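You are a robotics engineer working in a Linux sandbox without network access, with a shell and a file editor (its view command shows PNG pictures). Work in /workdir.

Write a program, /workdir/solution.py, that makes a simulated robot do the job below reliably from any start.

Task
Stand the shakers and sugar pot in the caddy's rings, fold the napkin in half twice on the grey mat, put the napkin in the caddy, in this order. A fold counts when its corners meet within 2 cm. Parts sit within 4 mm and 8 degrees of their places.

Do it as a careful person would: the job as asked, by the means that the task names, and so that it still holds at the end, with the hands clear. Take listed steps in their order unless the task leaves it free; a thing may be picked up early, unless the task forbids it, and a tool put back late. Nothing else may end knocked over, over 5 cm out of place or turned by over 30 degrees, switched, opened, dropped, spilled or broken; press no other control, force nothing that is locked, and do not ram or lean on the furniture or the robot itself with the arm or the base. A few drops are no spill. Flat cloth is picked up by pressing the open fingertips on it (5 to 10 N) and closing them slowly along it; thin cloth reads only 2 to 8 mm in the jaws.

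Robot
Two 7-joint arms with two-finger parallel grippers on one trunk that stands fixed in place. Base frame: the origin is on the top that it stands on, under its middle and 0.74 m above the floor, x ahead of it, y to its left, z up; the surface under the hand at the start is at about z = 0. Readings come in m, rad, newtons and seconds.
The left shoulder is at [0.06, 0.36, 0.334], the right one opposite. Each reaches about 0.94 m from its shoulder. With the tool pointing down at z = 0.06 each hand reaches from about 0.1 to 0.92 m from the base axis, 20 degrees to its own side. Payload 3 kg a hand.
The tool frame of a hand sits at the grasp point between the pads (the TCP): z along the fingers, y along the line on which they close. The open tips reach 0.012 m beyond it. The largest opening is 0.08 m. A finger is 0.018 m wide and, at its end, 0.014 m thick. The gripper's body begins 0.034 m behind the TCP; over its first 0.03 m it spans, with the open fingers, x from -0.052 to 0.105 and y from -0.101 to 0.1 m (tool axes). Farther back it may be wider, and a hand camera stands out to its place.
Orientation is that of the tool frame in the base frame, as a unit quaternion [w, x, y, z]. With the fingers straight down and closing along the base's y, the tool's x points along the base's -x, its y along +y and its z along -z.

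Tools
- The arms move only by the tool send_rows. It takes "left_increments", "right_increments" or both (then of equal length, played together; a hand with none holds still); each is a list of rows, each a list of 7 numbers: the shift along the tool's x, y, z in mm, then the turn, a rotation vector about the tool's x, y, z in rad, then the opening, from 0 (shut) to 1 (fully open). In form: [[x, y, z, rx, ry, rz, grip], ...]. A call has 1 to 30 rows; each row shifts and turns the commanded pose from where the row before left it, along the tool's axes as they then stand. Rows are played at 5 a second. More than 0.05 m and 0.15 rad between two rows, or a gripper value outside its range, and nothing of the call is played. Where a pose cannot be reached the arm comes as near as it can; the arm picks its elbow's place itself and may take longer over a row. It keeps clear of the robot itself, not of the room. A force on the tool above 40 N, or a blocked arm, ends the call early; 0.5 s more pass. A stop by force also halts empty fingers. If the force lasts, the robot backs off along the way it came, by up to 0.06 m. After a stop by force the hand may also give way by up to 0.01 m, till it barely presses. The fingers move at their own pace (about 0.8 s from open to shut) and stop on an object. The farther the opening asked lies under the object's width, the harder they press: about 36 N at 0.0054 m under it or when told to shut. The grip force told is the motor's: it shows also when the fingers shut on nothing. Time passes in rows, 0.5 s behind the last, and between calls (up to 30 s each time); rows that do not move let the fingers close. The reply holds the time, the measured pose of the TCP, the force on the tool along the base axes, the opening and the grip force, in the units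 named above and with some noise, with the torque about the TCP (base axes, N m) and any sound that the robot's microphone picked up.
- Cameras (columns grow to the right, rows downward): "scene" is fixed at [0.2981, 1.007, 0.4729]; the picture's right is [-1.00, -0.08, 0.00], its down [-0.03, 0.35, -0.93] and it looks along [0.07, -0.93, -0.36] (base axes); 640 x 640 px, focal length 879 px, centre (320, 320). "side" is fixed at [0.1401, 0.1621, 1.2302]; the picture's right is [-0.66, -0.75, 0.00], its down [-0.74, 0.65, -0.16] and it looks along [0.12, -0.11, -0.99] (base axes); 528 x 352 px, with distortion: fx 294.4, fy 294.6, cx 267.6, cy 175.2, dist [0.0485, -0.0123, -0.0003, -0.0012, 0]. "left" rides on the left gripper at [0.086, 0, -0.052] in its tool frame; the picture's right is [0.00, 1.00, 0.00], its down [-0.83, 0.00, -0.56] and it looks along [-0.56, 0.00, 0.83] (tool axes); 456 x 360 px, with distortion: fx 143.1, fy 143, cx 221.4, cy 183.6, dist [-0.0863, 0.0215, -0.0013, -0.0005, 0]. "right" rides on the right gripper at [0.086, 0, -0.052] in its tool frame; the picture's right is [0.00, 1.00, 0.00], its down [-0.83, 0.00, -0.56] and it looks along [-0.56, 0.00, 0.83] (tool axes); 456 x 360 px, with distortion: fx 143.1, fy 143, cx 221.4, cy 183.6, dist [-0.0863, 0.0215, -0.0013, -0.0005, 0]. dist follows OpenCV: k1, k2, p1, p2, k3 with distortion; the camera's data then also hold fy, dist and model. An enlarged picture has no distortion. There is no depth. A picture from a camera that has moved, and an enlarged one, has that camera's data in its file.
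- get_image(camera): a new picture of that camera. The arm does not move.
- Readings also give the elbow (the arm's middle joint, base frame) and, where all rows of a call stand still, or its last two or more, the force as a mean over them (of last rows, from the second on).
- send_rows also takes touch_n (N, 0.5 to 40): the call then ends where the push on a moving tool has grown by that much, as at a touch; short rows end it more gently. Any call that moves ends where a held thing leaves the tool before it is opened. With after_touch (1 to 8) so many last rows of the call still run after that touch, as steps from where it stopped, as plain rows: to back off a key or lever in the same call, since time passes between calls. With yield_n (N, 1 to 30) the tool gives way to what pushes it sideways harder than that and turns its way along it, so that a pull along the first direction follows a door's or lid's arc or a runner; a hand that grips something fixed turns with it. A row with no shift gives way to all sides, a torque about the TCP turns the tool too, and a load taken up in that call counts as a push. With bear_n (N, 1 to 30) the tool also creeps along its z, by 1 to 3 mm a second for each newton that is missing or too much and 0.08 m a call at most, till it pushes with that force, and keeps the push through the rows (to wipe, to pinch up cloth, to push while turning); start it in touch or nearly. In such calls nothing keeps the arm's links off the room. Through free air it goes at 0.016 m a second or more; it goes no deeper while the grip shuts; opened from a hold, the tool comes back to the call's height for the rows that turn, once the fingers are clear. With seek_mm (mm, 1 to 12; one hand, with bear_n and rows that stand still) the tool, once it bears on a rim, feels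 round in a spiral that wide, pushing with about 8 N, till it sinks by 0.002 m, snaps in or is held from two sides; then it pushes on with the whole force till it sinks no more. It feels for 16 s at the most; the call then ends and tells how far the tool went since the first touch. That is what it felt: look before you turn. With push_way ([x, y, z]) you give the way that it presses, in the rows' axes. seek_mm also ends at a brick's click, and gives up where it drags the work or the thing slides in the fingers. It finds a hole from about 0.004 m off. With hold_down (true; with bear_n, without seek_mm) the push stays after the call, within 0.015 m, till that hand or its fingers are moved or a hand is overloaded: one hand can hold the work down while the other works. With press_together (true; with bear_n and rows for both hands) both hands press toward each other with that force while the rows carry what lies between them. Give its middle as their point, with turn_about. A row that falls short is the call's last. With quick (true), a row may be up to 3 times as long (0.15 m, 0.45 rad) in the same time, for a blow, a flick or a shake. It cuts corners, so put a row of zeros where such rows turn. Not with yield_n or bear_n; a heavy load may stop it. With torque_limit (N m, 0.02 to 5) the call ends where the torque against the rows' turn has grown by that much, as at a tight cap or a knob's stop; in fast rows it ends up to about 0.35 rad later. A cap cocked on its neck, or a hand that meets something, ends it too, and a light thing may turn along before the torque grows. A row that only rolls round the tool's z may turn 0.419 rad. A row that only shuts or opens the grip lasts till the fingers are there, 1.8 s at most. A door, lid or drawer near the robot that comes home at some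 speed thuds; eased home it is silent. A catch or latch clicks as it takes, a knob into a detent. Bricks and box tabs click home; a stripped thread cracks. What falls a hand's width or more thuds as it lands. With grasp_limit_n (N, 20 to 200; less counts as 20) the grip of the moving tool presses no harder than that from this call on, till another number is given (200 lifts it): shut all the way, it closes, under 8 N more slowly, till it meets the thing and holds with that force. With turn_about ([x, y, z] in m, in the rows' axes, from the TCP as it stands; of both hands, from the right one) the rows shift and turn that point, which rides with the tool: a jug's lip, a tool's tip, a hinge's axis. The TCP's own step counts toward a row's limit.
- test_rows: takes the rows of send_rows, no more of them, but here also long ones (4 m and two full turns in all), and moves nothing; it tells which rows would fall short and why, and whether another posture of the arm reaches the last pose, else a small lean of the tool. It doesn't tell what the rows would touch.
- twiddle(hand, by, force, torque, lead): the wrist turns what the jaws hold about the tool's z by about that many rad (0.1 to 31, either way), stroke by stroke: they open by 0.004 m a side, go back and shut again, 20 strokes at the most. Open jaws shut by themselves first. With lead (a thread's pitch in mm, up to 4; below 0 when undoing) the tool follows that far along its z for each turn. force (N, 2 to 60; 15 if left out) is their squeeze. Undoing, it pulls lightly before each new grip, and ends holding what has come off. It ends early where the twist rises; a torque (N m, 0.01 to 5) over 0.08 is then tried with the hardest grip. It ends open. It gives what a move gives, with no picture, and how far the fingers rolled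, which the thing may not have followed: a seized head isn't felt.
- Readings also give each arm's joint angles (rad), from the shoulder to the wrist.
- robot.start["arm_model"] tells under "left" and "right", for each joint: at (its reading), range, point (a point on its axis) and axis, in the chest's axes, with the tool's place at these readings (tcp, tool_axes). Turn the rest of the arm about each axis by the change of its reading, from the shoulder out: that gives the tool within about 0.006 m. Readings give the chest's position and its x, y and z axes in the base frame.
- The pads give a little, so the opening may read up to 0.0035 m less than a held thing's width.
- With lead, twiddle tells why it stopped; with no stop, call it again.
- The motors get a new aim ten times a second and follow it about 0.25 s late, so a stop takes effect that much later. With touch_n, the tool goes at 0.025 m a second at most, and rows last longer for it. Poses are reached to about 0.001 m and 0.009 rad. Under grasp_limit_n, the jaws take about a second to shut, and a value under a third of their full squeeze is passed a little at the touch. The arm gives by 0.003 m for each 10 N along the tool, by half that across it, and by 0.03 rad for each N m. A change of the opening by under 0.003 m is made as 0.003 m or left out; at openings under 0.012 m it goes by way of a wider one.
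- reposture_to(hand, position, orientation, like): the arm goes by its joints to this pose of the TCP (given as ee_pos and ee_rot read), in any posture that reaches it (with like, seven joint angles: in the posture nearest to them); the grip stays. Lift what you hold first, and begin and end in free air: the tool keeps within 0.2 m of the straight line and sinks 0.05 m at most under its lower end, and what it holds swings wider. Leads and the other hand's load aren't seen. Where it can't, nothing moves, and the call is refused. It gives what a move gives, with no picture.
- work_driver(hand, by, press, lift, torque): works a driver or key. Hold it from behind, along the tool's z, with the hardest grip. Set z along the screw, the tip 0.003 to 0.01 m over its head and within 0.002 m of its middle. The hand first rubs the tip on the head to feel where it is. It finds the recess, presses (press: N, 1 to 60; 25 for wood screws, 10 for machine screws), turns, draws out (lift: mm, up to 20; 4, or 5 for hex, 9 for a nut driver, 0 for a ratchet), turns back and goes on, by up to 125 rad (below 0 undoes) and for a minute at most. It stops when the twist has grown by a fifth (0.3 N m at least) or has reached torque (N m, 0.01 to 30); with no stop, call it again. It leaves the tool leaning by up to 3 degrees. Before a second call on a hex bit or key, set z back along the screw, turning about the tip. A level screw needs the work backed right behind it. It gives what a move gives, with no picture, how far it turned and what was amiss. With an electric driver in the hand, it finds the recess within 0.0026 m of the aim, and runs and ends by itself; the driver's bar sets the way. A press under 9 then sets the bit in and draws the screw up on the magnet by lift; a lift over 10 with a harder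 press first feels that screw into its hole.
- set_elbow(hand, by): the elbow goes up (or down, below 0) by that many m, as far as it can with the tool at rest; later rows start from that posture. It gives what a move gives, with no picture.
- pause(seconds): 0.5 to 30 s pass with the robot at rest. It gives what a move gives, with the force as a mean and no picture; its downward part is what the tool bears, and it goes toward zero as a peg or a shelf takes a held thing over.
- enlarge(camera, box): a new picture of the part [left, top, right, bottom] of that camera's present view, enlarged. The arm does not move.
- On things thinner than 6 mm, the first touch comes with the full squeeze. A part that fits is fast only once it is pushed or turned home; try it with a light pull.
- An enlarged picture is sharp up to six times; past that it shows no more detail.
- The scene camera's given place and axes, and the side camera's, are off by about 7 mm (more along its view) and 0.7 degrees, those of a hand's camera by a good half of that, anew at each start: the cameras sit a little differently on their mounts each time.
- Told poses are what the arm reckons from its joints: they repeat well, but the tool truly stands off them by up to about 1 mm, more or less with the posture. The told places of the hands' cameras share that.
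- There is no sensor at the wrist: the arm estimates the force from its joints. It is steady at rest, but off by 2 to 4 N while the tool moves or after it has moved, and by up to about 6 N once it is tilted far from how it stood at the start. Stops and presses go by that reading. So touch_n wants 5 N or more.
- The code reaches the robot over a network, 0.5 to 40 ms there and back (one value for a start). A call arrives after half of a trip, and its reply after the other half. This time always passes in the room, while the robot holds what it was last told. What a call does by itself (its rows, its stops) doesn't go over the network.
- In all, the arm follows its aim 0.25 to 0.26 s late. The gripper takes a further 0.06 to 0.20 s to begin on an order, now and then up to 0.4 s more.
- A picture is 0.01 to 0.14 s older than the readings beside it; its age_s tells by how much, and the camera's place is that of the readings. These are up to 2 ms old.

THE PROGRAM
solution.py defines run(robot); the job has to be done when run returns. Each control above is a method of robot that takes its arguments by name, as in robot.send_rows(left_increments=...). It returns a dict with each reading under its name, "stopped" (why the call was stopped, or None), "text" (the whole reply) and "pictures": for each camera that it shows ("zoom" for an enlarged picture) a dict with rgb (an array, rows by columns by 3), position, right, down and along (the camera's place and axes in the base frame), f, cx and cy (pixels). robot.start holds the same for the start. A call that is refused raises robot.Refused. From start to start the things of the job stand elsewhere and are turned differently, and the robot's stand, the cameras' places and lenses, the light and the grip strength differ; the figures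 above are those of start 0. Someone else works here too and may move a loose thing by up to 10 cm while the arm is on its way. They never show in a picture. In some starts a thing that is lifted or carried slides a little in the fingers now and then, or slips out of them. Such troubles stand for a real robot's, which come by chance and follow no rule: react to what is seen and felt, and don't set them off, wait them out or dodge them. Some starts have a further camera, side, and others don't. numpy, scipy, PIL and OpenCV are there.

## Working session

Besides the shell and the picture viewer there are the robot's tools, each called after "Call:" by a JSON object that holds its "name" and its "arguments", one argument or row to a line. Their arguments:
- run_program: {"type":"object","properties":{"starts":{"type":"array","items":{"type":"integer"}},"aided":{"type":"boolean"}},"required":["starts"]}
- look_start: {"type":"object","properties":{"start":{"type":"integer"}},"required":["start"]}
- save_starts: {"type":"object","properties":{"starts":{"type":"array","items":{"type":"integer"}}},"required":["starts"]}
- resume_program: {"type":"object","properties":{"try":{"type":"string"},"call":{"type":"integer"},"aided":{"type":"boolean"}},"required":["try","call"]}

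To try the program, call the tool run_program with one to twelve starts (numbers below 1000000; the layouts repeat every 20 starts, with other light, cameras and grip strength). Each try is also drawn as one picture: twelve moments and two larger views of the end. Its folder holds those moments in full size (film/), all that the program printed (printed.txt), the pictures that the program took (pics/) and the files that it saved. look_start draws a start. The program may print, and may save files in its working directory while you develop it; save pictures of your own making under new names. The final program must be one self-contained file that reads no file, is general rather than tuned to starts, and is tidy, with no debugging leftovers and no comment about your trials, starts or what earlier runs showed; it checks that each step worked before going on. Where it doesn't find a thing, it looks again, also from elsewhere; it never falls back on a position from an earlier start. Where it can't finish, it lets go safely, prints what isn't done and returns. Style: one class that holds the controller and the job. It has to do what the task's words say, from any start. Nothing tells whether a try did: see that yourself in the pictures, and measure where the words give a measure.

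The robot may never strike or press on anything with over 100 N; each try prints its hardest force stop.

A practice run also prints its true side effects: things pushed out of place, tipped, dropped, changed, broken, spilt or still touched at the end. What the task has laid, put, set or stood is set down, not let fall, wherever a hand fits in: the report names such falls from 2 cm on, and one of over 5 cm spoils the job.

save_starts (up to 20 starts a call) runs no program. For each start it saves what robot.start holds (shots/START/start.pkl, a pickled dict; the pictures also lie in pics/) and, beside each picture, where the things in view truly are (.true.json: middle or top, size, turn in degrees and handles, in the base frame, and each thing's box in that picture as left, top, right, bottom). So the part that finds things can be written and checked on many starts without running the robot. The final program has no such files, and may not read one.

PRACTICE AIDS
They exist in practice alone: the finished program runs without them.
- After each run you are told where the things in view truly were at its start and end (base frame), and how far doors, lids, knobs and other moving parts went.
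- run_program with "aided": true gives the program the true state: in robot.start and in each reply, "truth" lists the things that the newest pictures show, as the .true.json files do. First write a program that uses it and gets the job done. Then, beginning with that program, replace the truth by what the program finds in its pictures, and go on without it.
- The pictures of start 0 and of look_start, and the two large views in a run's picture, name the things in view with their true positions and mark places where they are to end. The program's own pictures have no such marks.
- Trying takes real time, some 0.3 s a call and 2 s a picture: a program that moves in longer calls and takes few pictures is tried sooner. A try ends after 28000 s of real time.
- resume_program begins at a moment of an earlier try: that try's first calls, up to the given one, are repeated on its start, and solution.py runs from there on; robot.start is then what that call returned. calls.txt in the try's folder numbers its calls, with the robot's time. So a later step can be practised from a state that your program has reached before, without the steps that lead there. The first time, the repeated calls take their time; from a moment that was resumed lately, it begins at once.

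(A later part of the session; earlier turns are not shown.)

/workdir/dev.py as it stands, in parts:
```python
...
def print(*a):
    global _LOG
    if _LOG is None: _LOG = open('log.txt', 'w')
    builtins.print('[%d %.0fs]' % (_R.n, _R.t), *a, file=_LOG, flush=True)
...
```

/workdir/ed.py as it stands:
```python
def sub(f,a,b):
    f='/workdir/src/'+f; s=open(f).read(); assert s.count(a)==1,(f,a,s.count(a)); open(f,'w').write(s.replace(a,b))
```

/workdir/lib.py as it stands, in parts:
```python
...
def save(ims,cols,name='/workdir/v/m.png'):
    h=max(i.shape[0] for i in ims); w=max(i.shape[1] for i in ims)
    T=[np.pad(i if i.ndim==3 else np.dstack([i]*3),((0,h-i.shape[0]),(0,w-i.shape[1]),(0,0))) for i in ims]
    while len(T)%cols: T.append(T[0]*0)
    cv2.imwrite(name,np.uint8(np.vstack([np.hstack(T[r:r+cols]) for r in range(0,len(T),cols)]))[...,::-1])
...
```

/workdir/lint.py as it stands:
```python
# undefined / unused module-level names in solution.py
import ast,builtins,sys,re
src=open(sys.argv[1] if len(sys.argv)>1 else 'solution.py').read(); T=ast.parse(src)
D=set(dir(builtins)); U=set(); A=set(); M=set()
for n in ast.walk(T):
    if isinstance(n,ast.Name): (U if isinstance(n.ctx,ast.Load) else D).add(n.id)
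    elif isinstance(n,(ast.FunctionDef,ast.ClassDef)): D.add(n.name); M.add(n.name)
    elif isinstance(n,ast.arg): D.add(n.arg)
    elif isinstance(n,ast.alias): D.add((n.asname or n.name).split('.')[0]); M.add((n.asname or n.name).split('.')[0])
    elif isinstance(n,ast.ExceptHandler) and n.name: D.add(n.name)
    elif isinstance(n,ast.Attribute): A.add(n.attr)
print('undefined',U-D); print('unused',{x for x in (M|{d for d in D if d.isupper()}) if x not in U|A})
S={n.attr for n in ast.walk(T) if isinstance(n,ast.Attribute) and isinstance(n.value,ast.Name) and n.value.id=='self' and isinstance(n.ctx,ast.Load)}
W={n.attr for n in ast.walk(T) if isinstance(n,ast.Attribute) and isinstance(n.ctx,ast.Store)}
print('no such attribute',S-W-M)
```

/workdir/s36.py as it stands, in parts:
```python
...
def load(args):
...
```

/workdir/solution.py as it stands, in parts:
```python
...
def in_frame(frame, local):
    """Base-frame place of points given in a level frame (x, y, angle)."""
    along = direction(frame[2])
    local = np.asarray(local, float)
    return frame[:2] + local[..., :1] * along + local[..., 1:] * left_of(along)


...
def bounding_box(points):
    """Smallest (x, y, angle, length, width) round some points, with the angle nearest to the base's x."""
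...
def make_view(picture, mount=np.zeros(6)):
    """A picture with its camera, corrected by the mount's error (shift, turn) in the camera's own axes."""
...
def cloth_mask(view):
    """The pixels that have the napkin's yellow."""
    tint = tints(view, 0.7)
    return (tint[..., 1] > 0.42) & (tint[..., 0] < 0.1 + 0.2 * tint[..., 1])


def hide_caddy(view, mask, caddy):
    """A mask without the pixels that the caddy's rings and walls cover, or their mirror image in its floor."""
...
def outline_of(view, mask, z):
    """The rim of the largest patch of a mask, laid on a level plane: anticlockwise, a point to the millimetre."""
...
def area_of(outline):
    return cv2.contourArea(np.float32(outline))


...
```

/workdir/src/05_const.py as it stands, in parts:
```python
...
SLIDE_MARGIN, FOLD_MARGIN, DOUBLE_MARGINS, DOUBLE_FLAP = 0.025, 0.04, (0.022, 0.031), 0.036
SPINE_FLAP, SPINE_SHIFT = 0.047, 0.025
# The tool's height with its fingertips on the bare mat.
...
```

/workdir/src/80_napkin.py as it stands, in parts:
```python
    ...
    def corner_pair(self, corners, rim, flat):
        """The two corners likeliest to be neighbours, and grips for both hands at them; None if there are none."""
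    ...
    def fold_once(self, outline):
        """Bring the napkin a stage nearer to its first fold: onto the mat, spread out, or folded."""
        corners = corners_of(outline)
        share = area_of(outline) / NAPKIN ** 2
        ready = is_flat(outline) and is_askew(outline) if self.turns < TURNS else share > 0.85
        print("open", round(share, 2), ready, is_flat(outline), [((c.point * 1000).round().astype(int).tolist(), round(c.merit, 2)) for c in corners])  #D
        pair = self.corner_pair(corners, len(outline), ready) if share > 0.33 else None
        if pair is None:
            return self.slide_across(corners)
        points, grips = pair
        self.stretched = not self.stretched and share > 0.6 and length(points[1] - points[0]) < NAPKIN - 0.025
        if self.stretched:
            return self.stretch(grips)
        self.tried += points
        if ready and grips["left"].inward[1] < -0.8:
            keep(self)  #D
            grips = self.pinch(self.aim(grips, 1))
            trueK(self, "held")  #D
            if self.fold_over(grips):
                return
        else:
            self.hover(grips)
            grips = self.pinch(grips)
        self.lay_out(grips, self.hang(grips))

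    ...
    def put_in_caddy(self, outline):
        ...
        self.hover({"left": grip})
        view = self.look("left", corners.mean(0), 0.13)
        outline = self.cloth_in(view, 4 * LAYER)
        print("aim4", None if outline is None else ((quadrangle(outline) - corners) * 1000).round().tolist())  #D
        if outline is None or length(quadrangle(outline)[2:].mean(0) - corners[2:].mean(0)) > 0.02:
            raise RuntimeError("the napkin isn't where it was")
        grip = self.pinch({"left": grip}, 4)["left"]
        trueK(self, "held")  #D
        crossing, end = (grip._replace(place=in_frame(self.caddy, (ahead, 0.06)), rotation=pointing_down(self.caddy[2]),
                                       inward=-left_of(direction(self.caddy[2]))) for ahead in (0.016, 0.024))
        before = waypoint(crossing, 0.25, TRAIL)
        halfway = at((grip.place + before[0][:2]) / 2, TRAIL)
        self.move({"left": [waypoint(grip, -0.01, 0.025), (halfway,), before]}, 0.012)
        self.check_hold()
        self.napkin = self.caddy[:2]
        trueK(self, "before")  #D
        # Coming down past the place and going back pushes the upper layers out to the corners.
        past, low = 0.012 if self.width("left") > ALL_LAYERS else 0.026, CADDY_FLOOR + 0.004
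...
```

```bash
cd /workdir; python3 - <<'EOF'
from ed import sub
sub('80_napkin.py', '''        pair = self.corner_pair(corners, len(outline), ready) if share > 0.33 else None
''', '''        heaped = share < 0.33 and bounding_box(outline)[3:].max() < 0.3
        pair = None if heaped else self.corner_pair(corners, len(outline), ready)
''')
EOF
grep -n "def bounding_box" -A8 src/*.py; sh mkfinal.sh 2>&1 | grep -v pyflakes; python3 lint.py; python3 - <<'EOF'
import json,numpy as np
from PIL import Image
import solution as S
for n in (208,263):
    j=json.load(open(f'runs/160_start213/pics/{n}_zoom.json'))
    v={k:(np.array(x) if isinstance(x,list) else x) for k,x in j.items()}
    v['rgb']=np.array(Image.open(f'runs/160_start213/pics/{n}_zoom.png').convert('RGB'))
    v=S.make_view(v)
    o=S.outline_of(v,S.hide_caddy(v,S.cloth_mask(v),np.array([0.525,0.075,0.0])),0.005)
    print(n,round(S.area_of(o)/S.NAPKIN**2,2),S.bounding_box(o)[3:].max())
EOF
```

```text
src/10_geom.py:64:def bounding_box(points):
src/10_geom.py-65-    """Smallest (x, y, angle, length, width) round some points, with the angle nearest to the base's x."""
src/10_geom.py-66-    centre, size, angle = cv2.minAreaRect(np.float32(points) * 1000)
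src/10_geom.py-67-    quarters = round(angle / 90)
src/10_geom.py-68-    size = size[::-1] if quarters % 2 else size
src/10_geom.py-69-    return np.array([centre[0] / 1000, centre[1] / 1000, np.radians(angle - 90 * quarters),
src/10_geom.py-70-                     size[0] / 1000, size[1] / 1000])
1668 solution.py
undefined set()
unused {'run', '__init__'}
no such attribute set()
208 0.29 0.20846577453613283
263 0.23 0.351460693359375
```

Call:
{"name": "run_program", "arguments": {
  "starts": [224,225,226,227,228,229,230,231,232,233,234,235]
}}

```text
start 224: the program ran to its end; ended at 363 s after 174 calls; force stops 0; side effects: none; picture: runs/161_start224/film.png
truly, at the start (base frame, m): shaker middle [0.144, 0.21, 0.037], turned 123.0 degrees; shaker middle [0.272, 0.238, 0.037], turned 83.0 degrees; sugar pot middle [0.324, 0.335, 0.037], turned 128.0 degrees; napkin middle [0.276, 0.108, 0.014], its own corners [[0.219, 0.187, 0.001], [0.19, 0.031, 0.001], [0.351, 0.022, 0.001], [0.353, 0.205, 0.001]], 30% lying open; grey mat top [0.4, -0.285, 0.0], turned 90.0 degrees; caddy top [0.575, 0.125, 0.005], turned 90.0 degrees; caddy middle [0.544, 0.125, 0.013], turned 90.0 degrees
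truly, at the end (base frame, m): shaker middle [0.428, 0.203, 0.042], turned 94.0 degrees; shaker middle [0.429, 0.047, 0.042], turned 68.0 degrees; sugar pot middle [0.428, 0.124, 0.042], turned 143.0 degrees; napkin middle [0.583, 0.145, 0.012], its own corners [[0.518, 0.052, 0.006], [0.518, 0.06, 0.007], [0.507, 0.052, 0.009], [0.518, 0.06, 0.019]], 24% lying open; grey mat top [0.4, -0.285, 0.0], turned 90.0 degrees; caddy top [0.575, 0.125, 0.005], turned 90.0 degrees; pink t-shirt middle [0.287, -0.716, 0.033], its own corners (two of the hem, then the upper outer ends) [[0.271, -0.763, 0.001], [0.274, -0.698, 0.001], [0.27, -0.63, 0.001], [0.326, -0.78, 0.001]], the middle of its top edge [0.284, -0.672, 0.04], 18% lying open; folded purple t-shirt middle [0.541, -0.694, 0.052], turned -90.0 degrees; folded purple t-shirt middle [0.547, -0.7, 0.031], turned -89.0 degrees; folded purple t-shirt middle [0.55, -0.696, 0.01], turned -91.0 degrees

start 225: the program ran to its end; ended at 378 s after 183 calls; force stops 0; side effects: none; picture: runs/161_start225/film.png
truly, at the start (base frame, m): shaker middle [0.239, 0.242, 0.037], turned 112.0 degrees; shaker middle [0.349, 0.246, 0.037], turned 105.0 degrees; sugar pot middle [0.331, 0.344, 0.037], turned 70.0 degrees; napkin middle [0.276, 0.108, 0.014], its own corners [[0.219, 0.187, 0.001], [0.19, 0.031, 0.001], [0.351, 0.022, 0.001], [0.353, 0.205, 0.001]], 30% lying open; grey mat top [0.4, -0.285, 0.0], turned 90.0 degrees; caddy top [0.575, 0.125, 0.005], turned 90.0 degrees; caddy middle [0.544, 0.125, 0.013], turned 90.0 degrees
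truly, at the end (base frame, m): shaker middle [0.427, 0.202, 0.042], turned 68.0 degrees; shaker middle [0.427, 0.048, 0.042], turned 90.0 degrees; sugar pot middle [0.427, 0.125, 0.042], turned 84.0 degrees; napkin middle [0.582, 0.146, 0.01], its own corners [[0.516, 0.052, 0.009], [0.514, 0.06, 0.008], [0.5, 0.059, 0.012], [0.509, 0.062, 0.011]], 26% lying open; grey mat top [0.4, -0.285, 0.0], turned 90.0 degrees; caddy top [0.575, 0.125, 0.005], turned 90.0 degrees; pink t-shirt middle [0.287, -0.716, 0.033], its own corners (two of the hem, then the upper outer ends) [[0.271, -0.763, 0.001], [0.274, -0.698, 0.001], [0.27, -0.63, 0.001], [0.326, -0.78, 0.001]], the middle of its top edge [0.284, -0.672, 0.04], 18% lying open; folded purple t-shirt middle [0.541, -0.694, 0.052], turned -90.0 degrees; folded purple t-shirt middle [0.547, -0.7, 0.031], turned -89.0 degrees; folded purple t-shirt middle [0.55, -0.695, 0.01], turned -91.0 degrees
Trouble: the sugar pot wasn't caught

start 226: the program ran to its end; ended at 439 s after 203 calls; force stops 0; side effects: none; picture: runs/161_start226/film.png
truly, at the start (base frame, m): shaker middle [0.125, 0.162, 0.037], turned 93.0 degrees; shaker middle [0.314, 0.233, 0.037], turned 103.0 degrees; sugar pot middle [0.402, 0.348, 0.037], turned 111.0 degrees; napkin middle [0.276, 0.108, 0.014], its own corners [[0.219, 0.187, 0.001], [0.19, 0.031, 0.001], [0.351, 0.022, 0.001], [0.353, 0.205, 0.001]], 30% lying open; grey mat top [0.4, -0.285, 0.0], turned 90.0 degrees; caddy top [0.575, 0.125, 0.005], turned 90.0 degrees; caddy middle [0.544, 0.125, 0.013], turned 90.0 degrees
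truly, at the end (base frame, m): shaker middle [0.429, 0.202, 0.042], turned 63.0 degrees; shaker middle [0.427, 0.047, 0.042], turned 89.0 degrees; sugar pot middle [0.427, 0.126, 0.042], turned 96.0 degrees; napkin middle [0.582, 0.144, 0.012], its own corners [[0.526, 0.04, 0.009], [0.524, 0.062, 0.007], [0.502, 0.06, 0.006], [0.518, 0.043, 0.013]], 25% lying open; grey mat top [0.4, -0.285, 0.0], turned 90.0 degrees; caddy top [0.575, 0.125, 0.005], turned 90.0 degrees; pink t-shirt middle [0.287, -0.716, 0.033], its own corners (two of the hem, then the upper outer ends) [[0.271, -0.763, 0.001], [0.274, -0.698, 0.001], [0.27, -0.63, 0.001], [0.326, -0.78, 0.001]], the middle of its top edge [0.284, -0.672, 0.04], 18% lying open; folded purple t-shirt middle [0.541, -0.694, 0.052], turned -90.0 degrees; folded purple t-shirt middle [0.547, -0.7, 0.031], turned -89.0 degrees; folded purple t-shirt middle [0.55, -0.696, 0.01], turned -91.0 degrees
Not done: the napkin is in the caddy, but its corners seem 3.1 cm apart

start 227: the program ran to its end; ended at 338 s after 163 calls; force stops 0; side effects: none; picture: runs/161_start227/film.png
truly, at the start (base frame, m): shaker middle [0.125, 0.198, 0.037], turned 65.0 degrees; shaker middle [0.418, 0.291, 0.037], turned 123.0 degrees; sugar pot middle [0.285, 0.267, 0.037], turned 100.0 degrees; napkin middle [0.276, 0.108, 0.014], its own corners [[0.219, 0.187, 0.001], [0.19, 0.031, 0.001], [0.351, 0.022, 0.001], [0.353, 0.205, 0.001]], 30% lying open; grey mat top [0.4, -0.285, 0.0], turned 90.0 degrees; caddy top [0.575, 0.125, 0.005], turned 90.0 degrees; caddy middle [0.544, 0.125, 0.013], turned 90.0 degrees
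truly, at the end (base frame, m): shaker middle [0.427, 0.203, 0.042], turned 20.0 degrees; shaker middle [0.427, 0.046, 0.042], turned 107.0 degrees; sugar pot middle [0.427, 0.124, 0.042], turned 41.0 degrees; napkin middle [0.58, 0.142, 0.011], its own corners [[0.506, 0.056, 0.01], [0.505, 0.068, 0.007], [0.491, 0.068, 0.011], [0.5, 0.063, 0.018]], 25% lying open; grey mat top [0.4, -0.285, 0.0], turned 90.0 degrees; caddy top [0.575, 0.125, 0.005], turned 90.0 degrees; pink t-shirt middle [0.287, -0.716, 0.033], its own corners (two of the hem, then the upper outer ends) [[0.271, -0.763, 0.001], [0.274, -0.698, 0.001], [0.27, -0.63, 0.001], [0.326, -0.78, 0.001]], the middle of its top edge [0.284, -0.672, 0.04], 18% lying open; folded purple t-shirt middle [0.541, -0.694, 0.052], turned -90.0 degrees; folded purple t-shirt middle [0.547, -0.7, 0.031], turned -89.0 degrees; folded purple t-shirt middle [0.55, -0.696, 0.01], turned -91.0 degrees

start 228: the program ran to its end; ended at 378 s after 184 calls; force stops 0; side effects: none; picture: runs/161_start228/film.png
truly, at the start (base frame, m): shaker middle [0.129, 0.158, 0.037], turned 82.0 degrees; shaker middle [0.294, 0.255, 0.037], turned 126.0 degrees; sugar pot middle [0.411, 0.356, 0.037], turned 107.0 degrees; napkin middle [0.276, 0.108, 0.014], its own corners [[0.219, 0.187, 0.001], [0.19, 0.031, 0.001], [0.351, 0.022, 0.001], [0.353, 0.205, 0.001]], 30% lying open; grey mat top [0.4, -0.285, 0.0], turned 90.0 degrees; caddy top [0.575, 0.125, 0.005], turned 90.0 degrees; caddy middle [0.544, 0.125, 0.013], turned 90.0 degrees
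truly, at the end (base frame, m): shaker middle [0.429, 0.202, 0.042], turned 52.0 degrees; shaker middle [0.428, 0.046, 0.042], turned 157.0 degrees; sugar pot middle [0.428, 0.124, 0.042], turned 90.0 degrees; napkin middle [0.584, 0.145, 0.012], its own corners [[0.509, 0.055, 0.009], [0.512, 0.068, 0.007], [0.508, 0.062, 0.009], [0.518, 0.062, 0.013]], 23% lying open; grey mat top [0.4, -0.285, 0.0], turned 90.0 degrees; caddy top [0.575, 0.125, 0.005], turned 90.0 degrees; pink t-shirt middle [0.287, -0.716, 0.033], its own corners (two of the hem, then the upper outer ends) [[0.271, -0.763, 0.001], [0.274, -0.698, 0.001], [0.27, -0.63, 0.001], [0.326, -0.78, 0.001]], the middle of its top edge [0.284, -0.672, 0.04], 18% lying open; folded purple t-shirt middle [0.541, -0.694, 0.052], turned -90.0 degrees; folded purple t-shirt middle [0.547, -0.7, 0.031], turned -89.0 degrees; folded purple t-shirt middle [0.55, -0.696, 0.01], turned -91.0 degrees
Trouble: the sugar pot wasn't caught

start 229: the program ran to its end; ended at 369 s after 181 calls; force stops 0; side effects: none; picture: runs/161_start229/film.png
truly, at the start (base frame, m): shaker middle [0.17, 0.244, 0.037], turned 77.0 degrees; shaker middle [0.234, 0.257, 0.037], turned 87.0 degrees; sugar pot middle [0.266, 0.326, 0.037], turned 115.0 degrees; napkin middle [0.276, 0.108, 0.014], its own corners [[0.219, 0.187, 0.001], [0.19, 0.031, 0.001], [0.351, 0.022, 0.001], [0.353, 0.205, 0.001]], 30% lying open; grey mat top [0.4, -0.285, 0.0], turned 90.0 degrees; caddy top [0.575, 0.125, 0.005], turned 90.0 degrees; caddy middle [0.544, 0.125, 0.013], turned 90.0 degrees
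truly, at the end (base frame, m): shaker middle [0.428, 0.204, 0.042], turned 47.0 degrees; shaker middle [0.427, 0.046, 0.042], turned 131.0 degrees; sugar pot middle [0.427, 0.125, 0.042], turned 160.0 degrees; napkin middle [0.577, 0.144, 0.011], its own corners [[0.506, 0.057, 0.007], [0.508, 0.065, 0.007], [0.489, 0.06, 0.012], [0.499, 0.068, 0.01]], 25% lying open; grey mat top [0.4, -0.285, 0.0], turned 90.0 degrees; caddy top [0.575, 0.125, 0.005], turned 90.0 degrees; pink t-shirt middle [0.287, -0.716, 0.033], its own corners (two of the hem, then the upper outer ends) [[0.271, -0.763, 0.001], [0.274, -0.698, 0.001], [0.27, -0.63, 0.001], [0.326, -0.78, 0.001]], the middle of its top edge [0.284, -0.672, 0.04], 18% lying open; folded purple t-shirt middle [0.541, -0.694, 0.052], turned -90.0 degrees; folded purple t-shirt middle [0.547, -0.7, 0.031], turned -89.0 degrees; folded purple t-shirt middle [0.55, -0.695, 0.01], turned -91.0 degrees

start 230: the program ran to its end; ended at 454 s after 195 calls; force stops 0; side effects: none; picture: runs/161_start230/film.png
truly, at the start (base frame, m): shaker middle [0.123, 0.161, 0.037], turned 78.0 degrees; shaker middle [0.362, 0.247, 0.037], turned 99.0 degrees; sugar pot middle [0.377, 0.341, 0.037], turned 104.0 degrees; napkin middle [0.276, 0.108, 0.014], its own corners [[0.219, 0.187, 0.001], [0.19, 0.031, 0.001], [0.351, 0.022, 0.001], [0.353, 0.205, 0.001]], 30% lying open; grey mat top [0.4, -0.285, 0.0], turned 90.0 degrees; caddy top [0.575, 0.125, 0.005], turned 90.0 degrees; caddy middle [0.544, 0.125, 0.013], turned 90.0 degrees
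truly, at the end (base frame, m): shaker middle [0.429, 0.203, 0.042], turned 48.0 degrees; shaker middle [0.429, 0.046, 0.042], turned 40.0 degrees; sugar pot middle [0.428, 0.125, 0.042], turned 104.0 degrees; napkin middle [0.583, 0.15, 0.012], its own corners [[0.493, 0.062, 0.019], [0.491, 0.069, 0.012], [0.594, 0.093, 0.011], [0.584, 0.097, 0.01]], 24% lying open; grey mat top [0.4, -0.285, 0.0], turned 90.0 degrees; caddy top [0.575, 0.125, 0.005], turned 90.0 degrees; pink t-shirt middle [0.287, -0.716, 0.033], its own corners (two of the hem, then the upper outer ends) [[0.271, -0.763, 0.001], [0.274, -0.698, 0.001], [0.27, -0.63, 0.001], [0.326, -0.78, 0.001]], the middle of its top edge [0.284, -0.672, 0.04], 18% lying open; folded purple t-shirt middle [0.541, -0.694, 0.052], turned -90.0 degrees; folded purple t-shirt middle [0.547, -0.7, 0.031], turned -89.0 degrees; folded purple t-shirt middle [0.55, -0.695, 0.01], turned -91.0 degrees

start 231: the program ran to its end; ended at 359 s after 177 calls; force stops 0; side effects: none; picture: runs/161_start231/film.png
truly, at the start (base frame, m): shaker middle [0.244, 0.311, 0.037], turned 69.0 degrees; shaker middle [0.311, 0.247, 0.037], turned 105.0 degrees; sugar pot middle [0.321, 0.332, 0.037], turned 118.0 degrees; napkin middle [0.276, 0.108, 0.014], its own corners [[0.219, 0.187, 0.001], [0.19, 0.031, 0.001], [0.351, 0.022, 0.001], [0.353, 0.205, 0.001]], 30% lying open; grey mat top [0.4, -0.285, 0.0], turned 90.0 degrees; caddy top [0.575, 0.125, 0.005], turned 90.0 degrees; caddy middle [0.544, 0.125, 0.013], turned 90.0 degrees
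truly, at the end (base frame, m): shaker middle [0.428, 0.204, 0.042], turned -21.0 degrees; shaker middle [0.428, 0.047, 0.042], turned 60.0 degrees; sugar pot middle [0.427, 0.126, 0.042], turned 130.0 degrees; napkin middle [0.587, 0.145, 0.012], its own corners [[0.516, 0.052, 0.009], [0.515, 0.067, 0.007], [0.513, 0.059, 0.011], [0.526, 0.057, 0.011]], 23% lying open; grey mat top [0.4, -0.285, 0.0], turned 90.0 degrees; caddy top [0.575, 0.125, 0.005], turned 90.0 degrees; pink t-shirt middle [0.287, -0.716, 0.033], its own corners (two of the hem, then the upper outer ends) [[0.271, -0.763, 0.001], [0.274, -0.698, 0.001], [0.27, -0.63, 0.001], [0.326, -0.78, 0.001]], the middle of its top edge [0.284, -0.672, 0.04], 18% lying open; folded purple t-shirt middle [0.541, -0.694, 0.052], turned -90.0 degrees; folded purple t-shirt middle [0.547, -0.7, 0.031], turned -89.0 degrees; folded purple t-shirt middle [0.55, -0.695, 0.01], turned -91.0 degrees

start 232: the program ran to its end; ended at 381 s after 185 calls; force stops 0; side effects: none; picture: runs/161_start232/film.png
truly, at the start (base frame, m): shaker middle [0.131, 0.253, 0.037], turned 100.0 degrees; shaker middle [0.294, 0.264, 0.037], turned 99.0 degrees; sugar pot middle [0.385, 0.342, 0.037], turned 108.0 degrees; napkin middle [0.276, 0.108, 0.014], its own corners [[0.219, 0.187, 0.001], [0.19, 0.031, 0.001], [0.351, 0.022, 0.001], [0.353, 0.205, 0.001]], 30% lying open; grey mat top [0.4, -0.285, 0.0], turned 90.0 degrees; caddy top [0.575, 0.125, 0.005], turned 90.0 degrees; caddy middle [0.544, 0.125, 0.013], turned 90.0 degrees
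truly, at the end (base frame, m): shaker middle [0.427, 0.203, 0.042], turned 39.0 degrees; shaker middle [0.427, 0.046, 0.042], turned 129.0 degrees; sugar pot middle [0.427, 0.125, 0.042], turned 125.0 degrees; napkin middle [0.582, 0.143, 0.012], its own corners [[0.504, 0.059, 0.007], [0.504, 0.075, 0.006], [0.496, 0.064, 0.01], [0.509, 0.066, 0.013]], 25% lying open; grey mat top [0.4, -0.285, 0.0], turned 90.0 degrees; caddy top [0.575, 0.125, 0.005], turned 90.0 degrees; pink t-shirt middle [0.287, -0.716, 0.033], its own corners (two of the hem, then the upper outer ends) [[0.271, -0.763, 0.001], [0.274, -0.698, 0.001], [0.27, -0.63, 0.001], [0.326, -0.78, 0.001]], the middle of its top edge [0.284, -0.672, 0.04], 18% lying open; folded purple t-shirt middle [0.541, -0.694, 0.052], turned -90.0 degrees; folded purple t-shirt middle [0.547, -0.7, 0.031], turned -89.0 degrees; folded purple t-shirt middle [0.55, -0.695, 0.01], turned -91.0 degrees
Trouble: the hand met something on its way to the sugar pot

start 233: the program ran to its end; ended at 383 s after 179 calls; force stops 0; side effects: none; picture: runs/161_start233/film.png
truly, at the start (base frame, m): shaker middle [0.132, 0.218, 0.037], turned 95.0 degrees; shaker middle [0.311, 0.205, 0.037], turned 75.0 degrees; sugar pot middle [0.24, 0.234, 0.037], turned 127.0 degrees; napkin middle [0.226, 0.058, 0.014], its own corners [[0.169, 0.137, 0.001], [0.14, -0.019, 0.001], [0.301, -0.028, 0.001], [0.303, 0.155, 0.001]], 30% lying open; grey mat top [0.35, -0.335, 0.0], turned 90.0 degrees; caddy top [0.525, 0.075, 0.005], turned 90.0 degrees; caddy middle [0.494, 0.075, 0.013], turned 90.0 degrees
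truly, at the end (base frame, m): shaker middle [0.377, 0.152, 0.042], turned 20.0 degrees; shaker middle [0.377, -0.004, 0.042], turned 60.0 degrees; sugar pot middle [0.377, 0.075, 0.042], turned 67.0 degrees; napkin middle [0.539, 0.086, 0.012], its own corners [[0.461, 0.006, 0.006], [0.458, 0.027, 0.007], [0.458, 0.001, 0.006], [0.467, 0.005, 0.009]], 23% lying open; grey mat top [0.35, -0.335, 0.0], turned 90.0 degrees; caddy top [0.525, 0.075, 0.005], turned 90.0 degrees; folded purple t-shirt middle [0.491, -0.744, 0.052], turned -90.0 degrees; folded purple t-shirt middle [0.497, -0.75, 0.031], turned -89.0 degrees; pink t-shirt middle [0.237, -0.766, 0.033], its own corners (two of the hem, then the upper outer ends) [[0.221, -0.813, 0.001], [0.224, -0.748, 0.001], [0.22, -0.68, 0.001], [0.276, -0.83, 0.001]], the middle of its top edge [0.234, -0.722, 0.04], 18% lying open; folded purple t-shirt middle [0.5, -0.746, 0.01], turned -91.0 degrees

start 234: the program ran to its end; ended at 349 s after 169 calls; force stops 0; side effects: none; picture: runs/161_start234/film.png
truly, at the start (base frame, m): shaker middle [0.303, 0.297, 0.037], turned 129.0 degrees; shaker middle [0.455, 0.288, 0.037], turned 73.0 degrees; sugar pot middle [0.379, 0.351, 0.037], turned 103.0 degrees; napkin middle [0.276, 0.108, 0.014], its own corners [[0.219, 0.187, 0.001], [0.19, 0.031, 0.001], [0.351, 0.022, 0.001], [0.353, 0.205, 0.001]], 30% lying open; grey mat top [0.4, -0.285, 0.0], turned 90.0 degrees; caddy top [0.575, 0.125, 0.005], turned 90.0 degrees; caddy middle [0.544, 0.125, 0.013], turned 90.0 degrees
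truly, at the end (base frame, m): shaker middle [0.428, 0.202, 0.042], turned 113.0 degrees; shaker middle [0.428, 0.047, 0.042], turned 13.0 degrees; sugar pot middle [0.427, 0.124, 0.042], turned 104.0 degrees; napkin middle [0.578, 0.147, 0.012], its own corners [[0.502, 0.063, 0.006], [0.501, 0.074, 0.006], [0.49, 0.067, 0.009], [0.5, 0.074, 0.017]], 24% lying open; grey mat top [0.4, -0.285, 0.0], turned 90.0 degrees; caddy top [0.575, 0.125, 0.005], turned 90.0 degrees; pink t-shirt middle [0.287, -0.716, 0.033], its own corners (two of the hem, then the upper outer ends) [[0.271, -0.763, 0.001], [0.274, -0.698, 0.001], [0.27, -0.63, 0.001], [0.326, -0.78, 0.001]], the middle of its top edge [0.284, -0.672, 0.04], 18% lying open; folded purple t-shirt middle [0.541, -0.694, 0.052], turned -90.0 degrees; folded purple t-shirt middle [0.547, -0.7, 0.031], turned -89.0 degrees; folded purple t-shirt middle [0.55, -0.696, 0.01], turned -91.0 degrees

start 235: the program ran to its end; ended at 380 s after 184 calls; force stops 0; side effects: none; picture: runs/161_start235/film.png
truly, at the start (base frame, m): shaker middle [0.272, 0.299, 0.037], turned 95.0 degrees; shaker middle [0.355, 0.269, 0.037], turned 105.0 degrees; sugar pot middle [0.363, 0.353, 0.037], turned 104.0 degrees; napkin middle [0.276, 0.108, 0.014], its own corners [[0.219, 0.187, 0.001], [0.19, 0.031, 0.001], [0.351, 0.022, 0.001], [0.353, 0.205, 0.001]], 30% lying open; grey mat top [0.4, -0.285, 0.0], turned 90.0 degrees; caddy top [0.575, 0.125, 0.005], turned 90.0 degrees; caddy middle [0.544, 0.125, 0.013], turned 90.0 degrees
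truly, at the end (base frame, m): shaker middle [0.428, 0.202, 0.042], turned 140.0 degrees; shaker middle [0.429, 0.047, 0.042], turned 29.0 degrees; sugar pot middle [0.428, 0.124, 0.042], turned 90.0 degrees; napkin middle [0.587, 0.146, 0.013], its own corners [[0.519, 0.054, 0.006], [0.519, 0.067, 0.007], [0.511, 0.056, 0.009], [0.522, 0.058, 0.012]], 23% lying open; grey mat top [0.4, -0.285, 0.0], turned 90.0 degrees; caddy top [0.575, 0.125, 0.005], turned 90.0 degrees; pink t-shirt middle [0.287, -0.716, 0.033], its own corners (two of the hem, then the upper outer ends) [[0.271, -0.763, 0.001], [0.274, -0.698, 0.001], [0.27, -0.63, 0.001], [0.326, -0.78, 0.001]], the middle of its top edge [0.284, -0.672, 0.04], 18% lying open; folded purple t-shirt middle [0.541, -0.694, 0.052], turned -90.0 degrees; folded purple t-shirt middle [0.547, -0.7, 0.031], turned -89.0 degrees; folded purple t-shirt middle [0.55, -0.695, 0.01], turned -91.0 degrees
Trouble: stopped in row 5 (right hand): the held thing left the tool; the commanded pose is now the measured one
```

```bash
cd /workdir; cp final.py fallback_161.py; python3 - <<'EOF'
import glob
from PIL import Image, ImageDraw
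W=Image.new('RGB',(7*270,4*220))
fs=sorted(glob.glob('runs/161_start230/pics/*_zoom.png'))[-16:-2]
for s in (226,233):
    g=sorted(glob.glob(f'runs/161_start{s}/pics/*_zoom.png'))
    print(s,[f[-12:-9] for f in g][-18:])
print([f[-12:-9] for f in fs])
fs+=sorted(glob.glob('runs/161_start226/pics/*_zoom.png'))[-15:-8]+sorted(glob.glob('runs/161_start233/pics/*_zoom.png'))[-11:-4]
for k,f in enumerate(fs):
    im=Image.open(f).convert('RGB'); im.thumbnail((270,220)); ImageDraw.Draw(im).text((4,4),f[14:17]+' '+f[-12:-9],fill='white'); W.paste(im,((k%7)*270,(k//7)*220))
W.save('m_161.png')
EOF
awk '$2>230' runs/161_start230/calls.txt | awk '{printf "%s:%s:%s ",$1,$2,substr($4,1,4)}'; grep -n "def is_folded" -A10 src/40_napkin.py
```

```text
226 ['142', '146', '147', '167', '170', '171', '176', '190', '195', '209', '211', '216', '221', '225', '230', '234', '239', '241']
233 ['088', '098', '108', '126', '135', '136', '140', '141', '162', '165', '166', '171', '185', '190', '204', '206', '211', '213']
['136', '155', '159', '160', '164', '178', '184', '197', '199', '204', '209', '213', '218', '222']
114:232.0:send 115:232.9:send 116:234.4:send 117:239.3:send 118:241.1:send 119:243.3:send 120:248.2:send 121:249.8:send 122:253.1:send 123:254.7:repo 124:256.8:send 125:261.7:send 126:263.4:send 127:268.0:send 128:271.0:send 129:271.0:enla 130:271.1:test 131:276.2:send 132:276.2:enla 133:276.2:enla 134:281.2:send 135:282.1:send 136:286.6:send 137:286.6:enla 138:290.4:send 139:291.3:send 140:292.8:send 141:297.7:send 142:299.4:send 143:301.7:send 144:306.5:send 145:308.7:send 146:312.9:send 147:314.9:repo 148:320.2:send 149:320.2:enla 150:323.1:send 151:324.4:repo 152:324.4:test 153:329.7:send 154:329.7:enla 155:335.0:send 156:335.9:send 157:339.0:send 158:345.6:send 159:348.3:send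 160:352.3:send 161:353.4:send 162:355.1:send 163:357.8:send 164:359.2:repo 165:363.8:send 166:363.8:enla 167:366.3:send 168:366.3:enla 169:371.0:send 170:375.3:send 171:379.8:send 172:379.8:enla 173:384.4:send 174:388.7:send 175:393.2:send 176:393.2:enla 177:397.9:send 178:402.2:send 179:406.7:send 180:406.7:enla 181:411.4:send 182:415.7:send 183:420.2:send 184:420.3:enla 185:424.8:send 186:429.1:send 187:433.6:send 188:433.6:enla 189:438.2:send 190:442.5:send 191:447.0:send 192:447.0:enla 193:449.3:send 194:449.3:enla 195:453.9:send 111:def is_folded(outline, folds):
112-    """Whether an outline is that of the napkin folded in half once or twice, with its corners together."""
113-    corners = quadrangle(outline)
114-    excess = sides_of(corners) - NAPKIN * np.array([1 / folds, 0.5] * 2)
115-    print("shape", folds, (corners * 1000).round().astype(int).tolist(), (excess * 1000).round(), round(area_of(outline) / area_of(corners), 3))  #D
116-    return np.abs(excess).max() < 0.035 and abs(area_of(outline) / area_of(corners) - 1) < 0.15
117-
118-
119-def stack_tips(outline):
120-    """The corners that stand out at the near right of an outline, one for each layer that shows."""
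121-    bend, depth = bend_of(outline, 5), outline.sum(1) - outline.sum(1).min()
```

View /workdir/m_161.png

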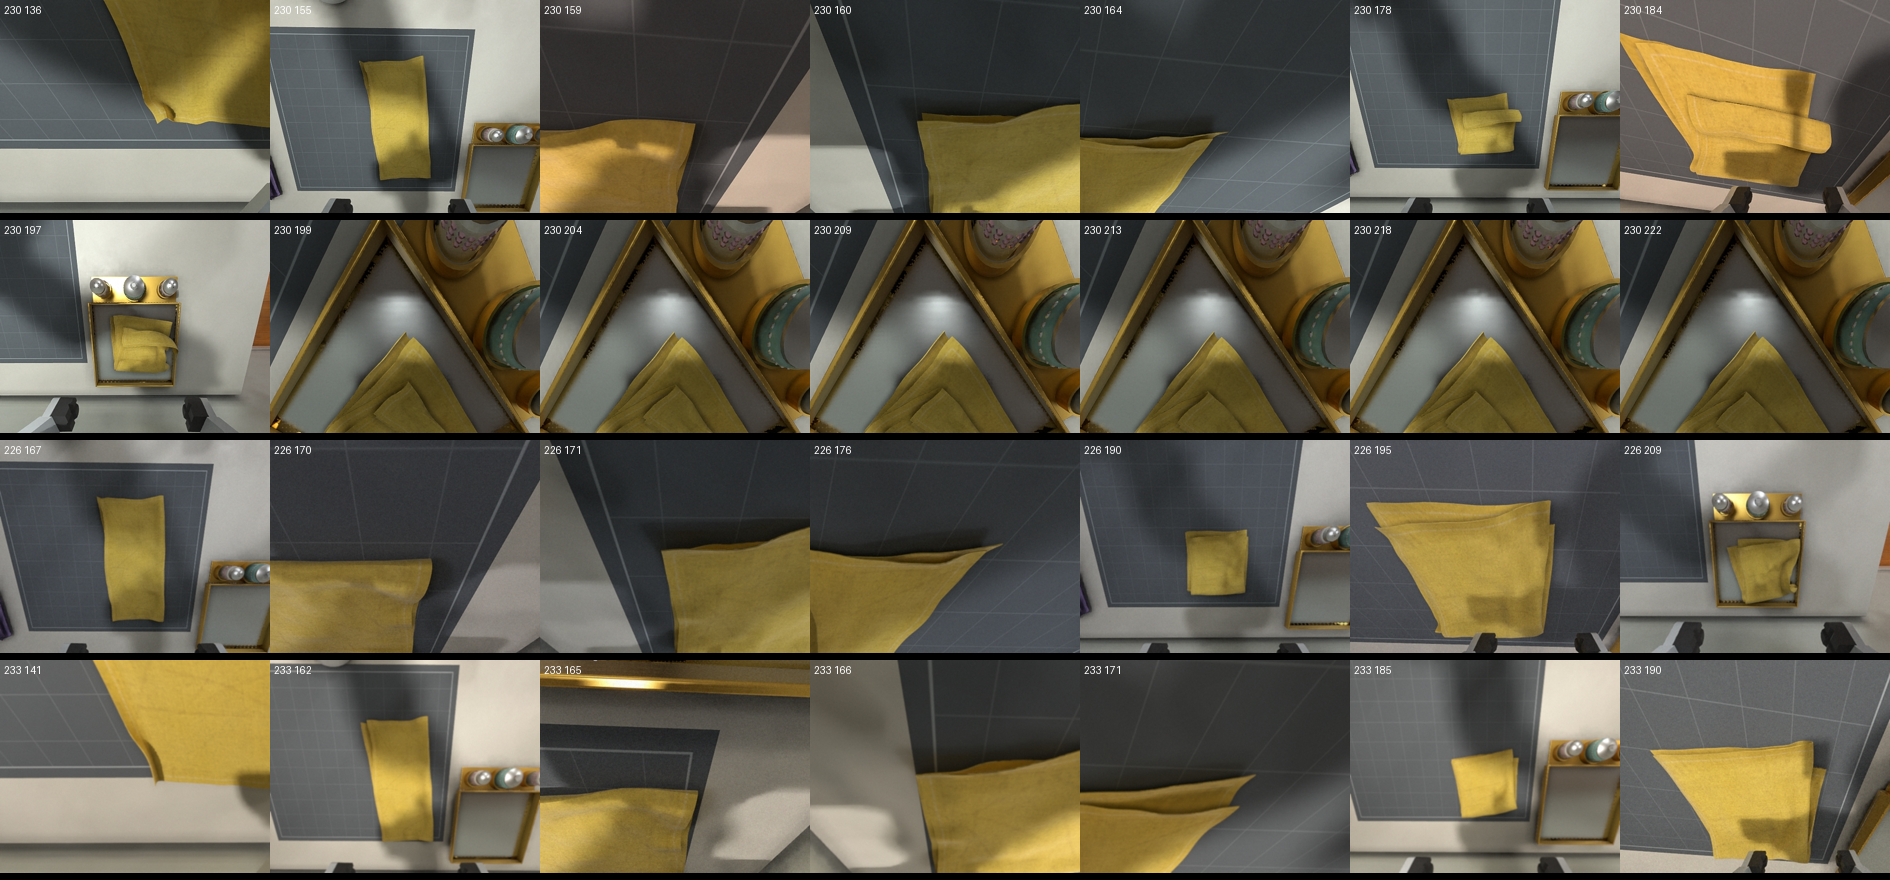

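```bash
cd /workdir; grep -h "^SPINE_FLAP" runs/1[345]*_start*/solution.py runs/1[345]*/solution.py 2>/dev/null | sort | uniq -c; cp -r src src_161; python3 - <<'EOF'
from ed import sub
sub('05_const.py','SPINE_FLAP, SPINE_SHIFT = 0.047, 0.025','SPINE_FLAP, SPINE_SHIFT = 0.056, 0.025')
sub('80_napkin.py','in_frame(self.caddy, (ahead, 0.06))','in_frame(self.caddy, (ahead, 0.052))')
sub('80_napkin.py','for ahead in (0.016, 0.024))','for ahead in (0.016, 0.028))')
EOF
sh mk.sh; python3 -c "import ast;ast.parse(open('solution.py').read())"
```

```text
     48 SPINE_FLAP, SPINE_SHIFT = 0.047, 0.012
    642 SPINE_FLAP, SPINE_SHIFT = 0.047, 0.025
```

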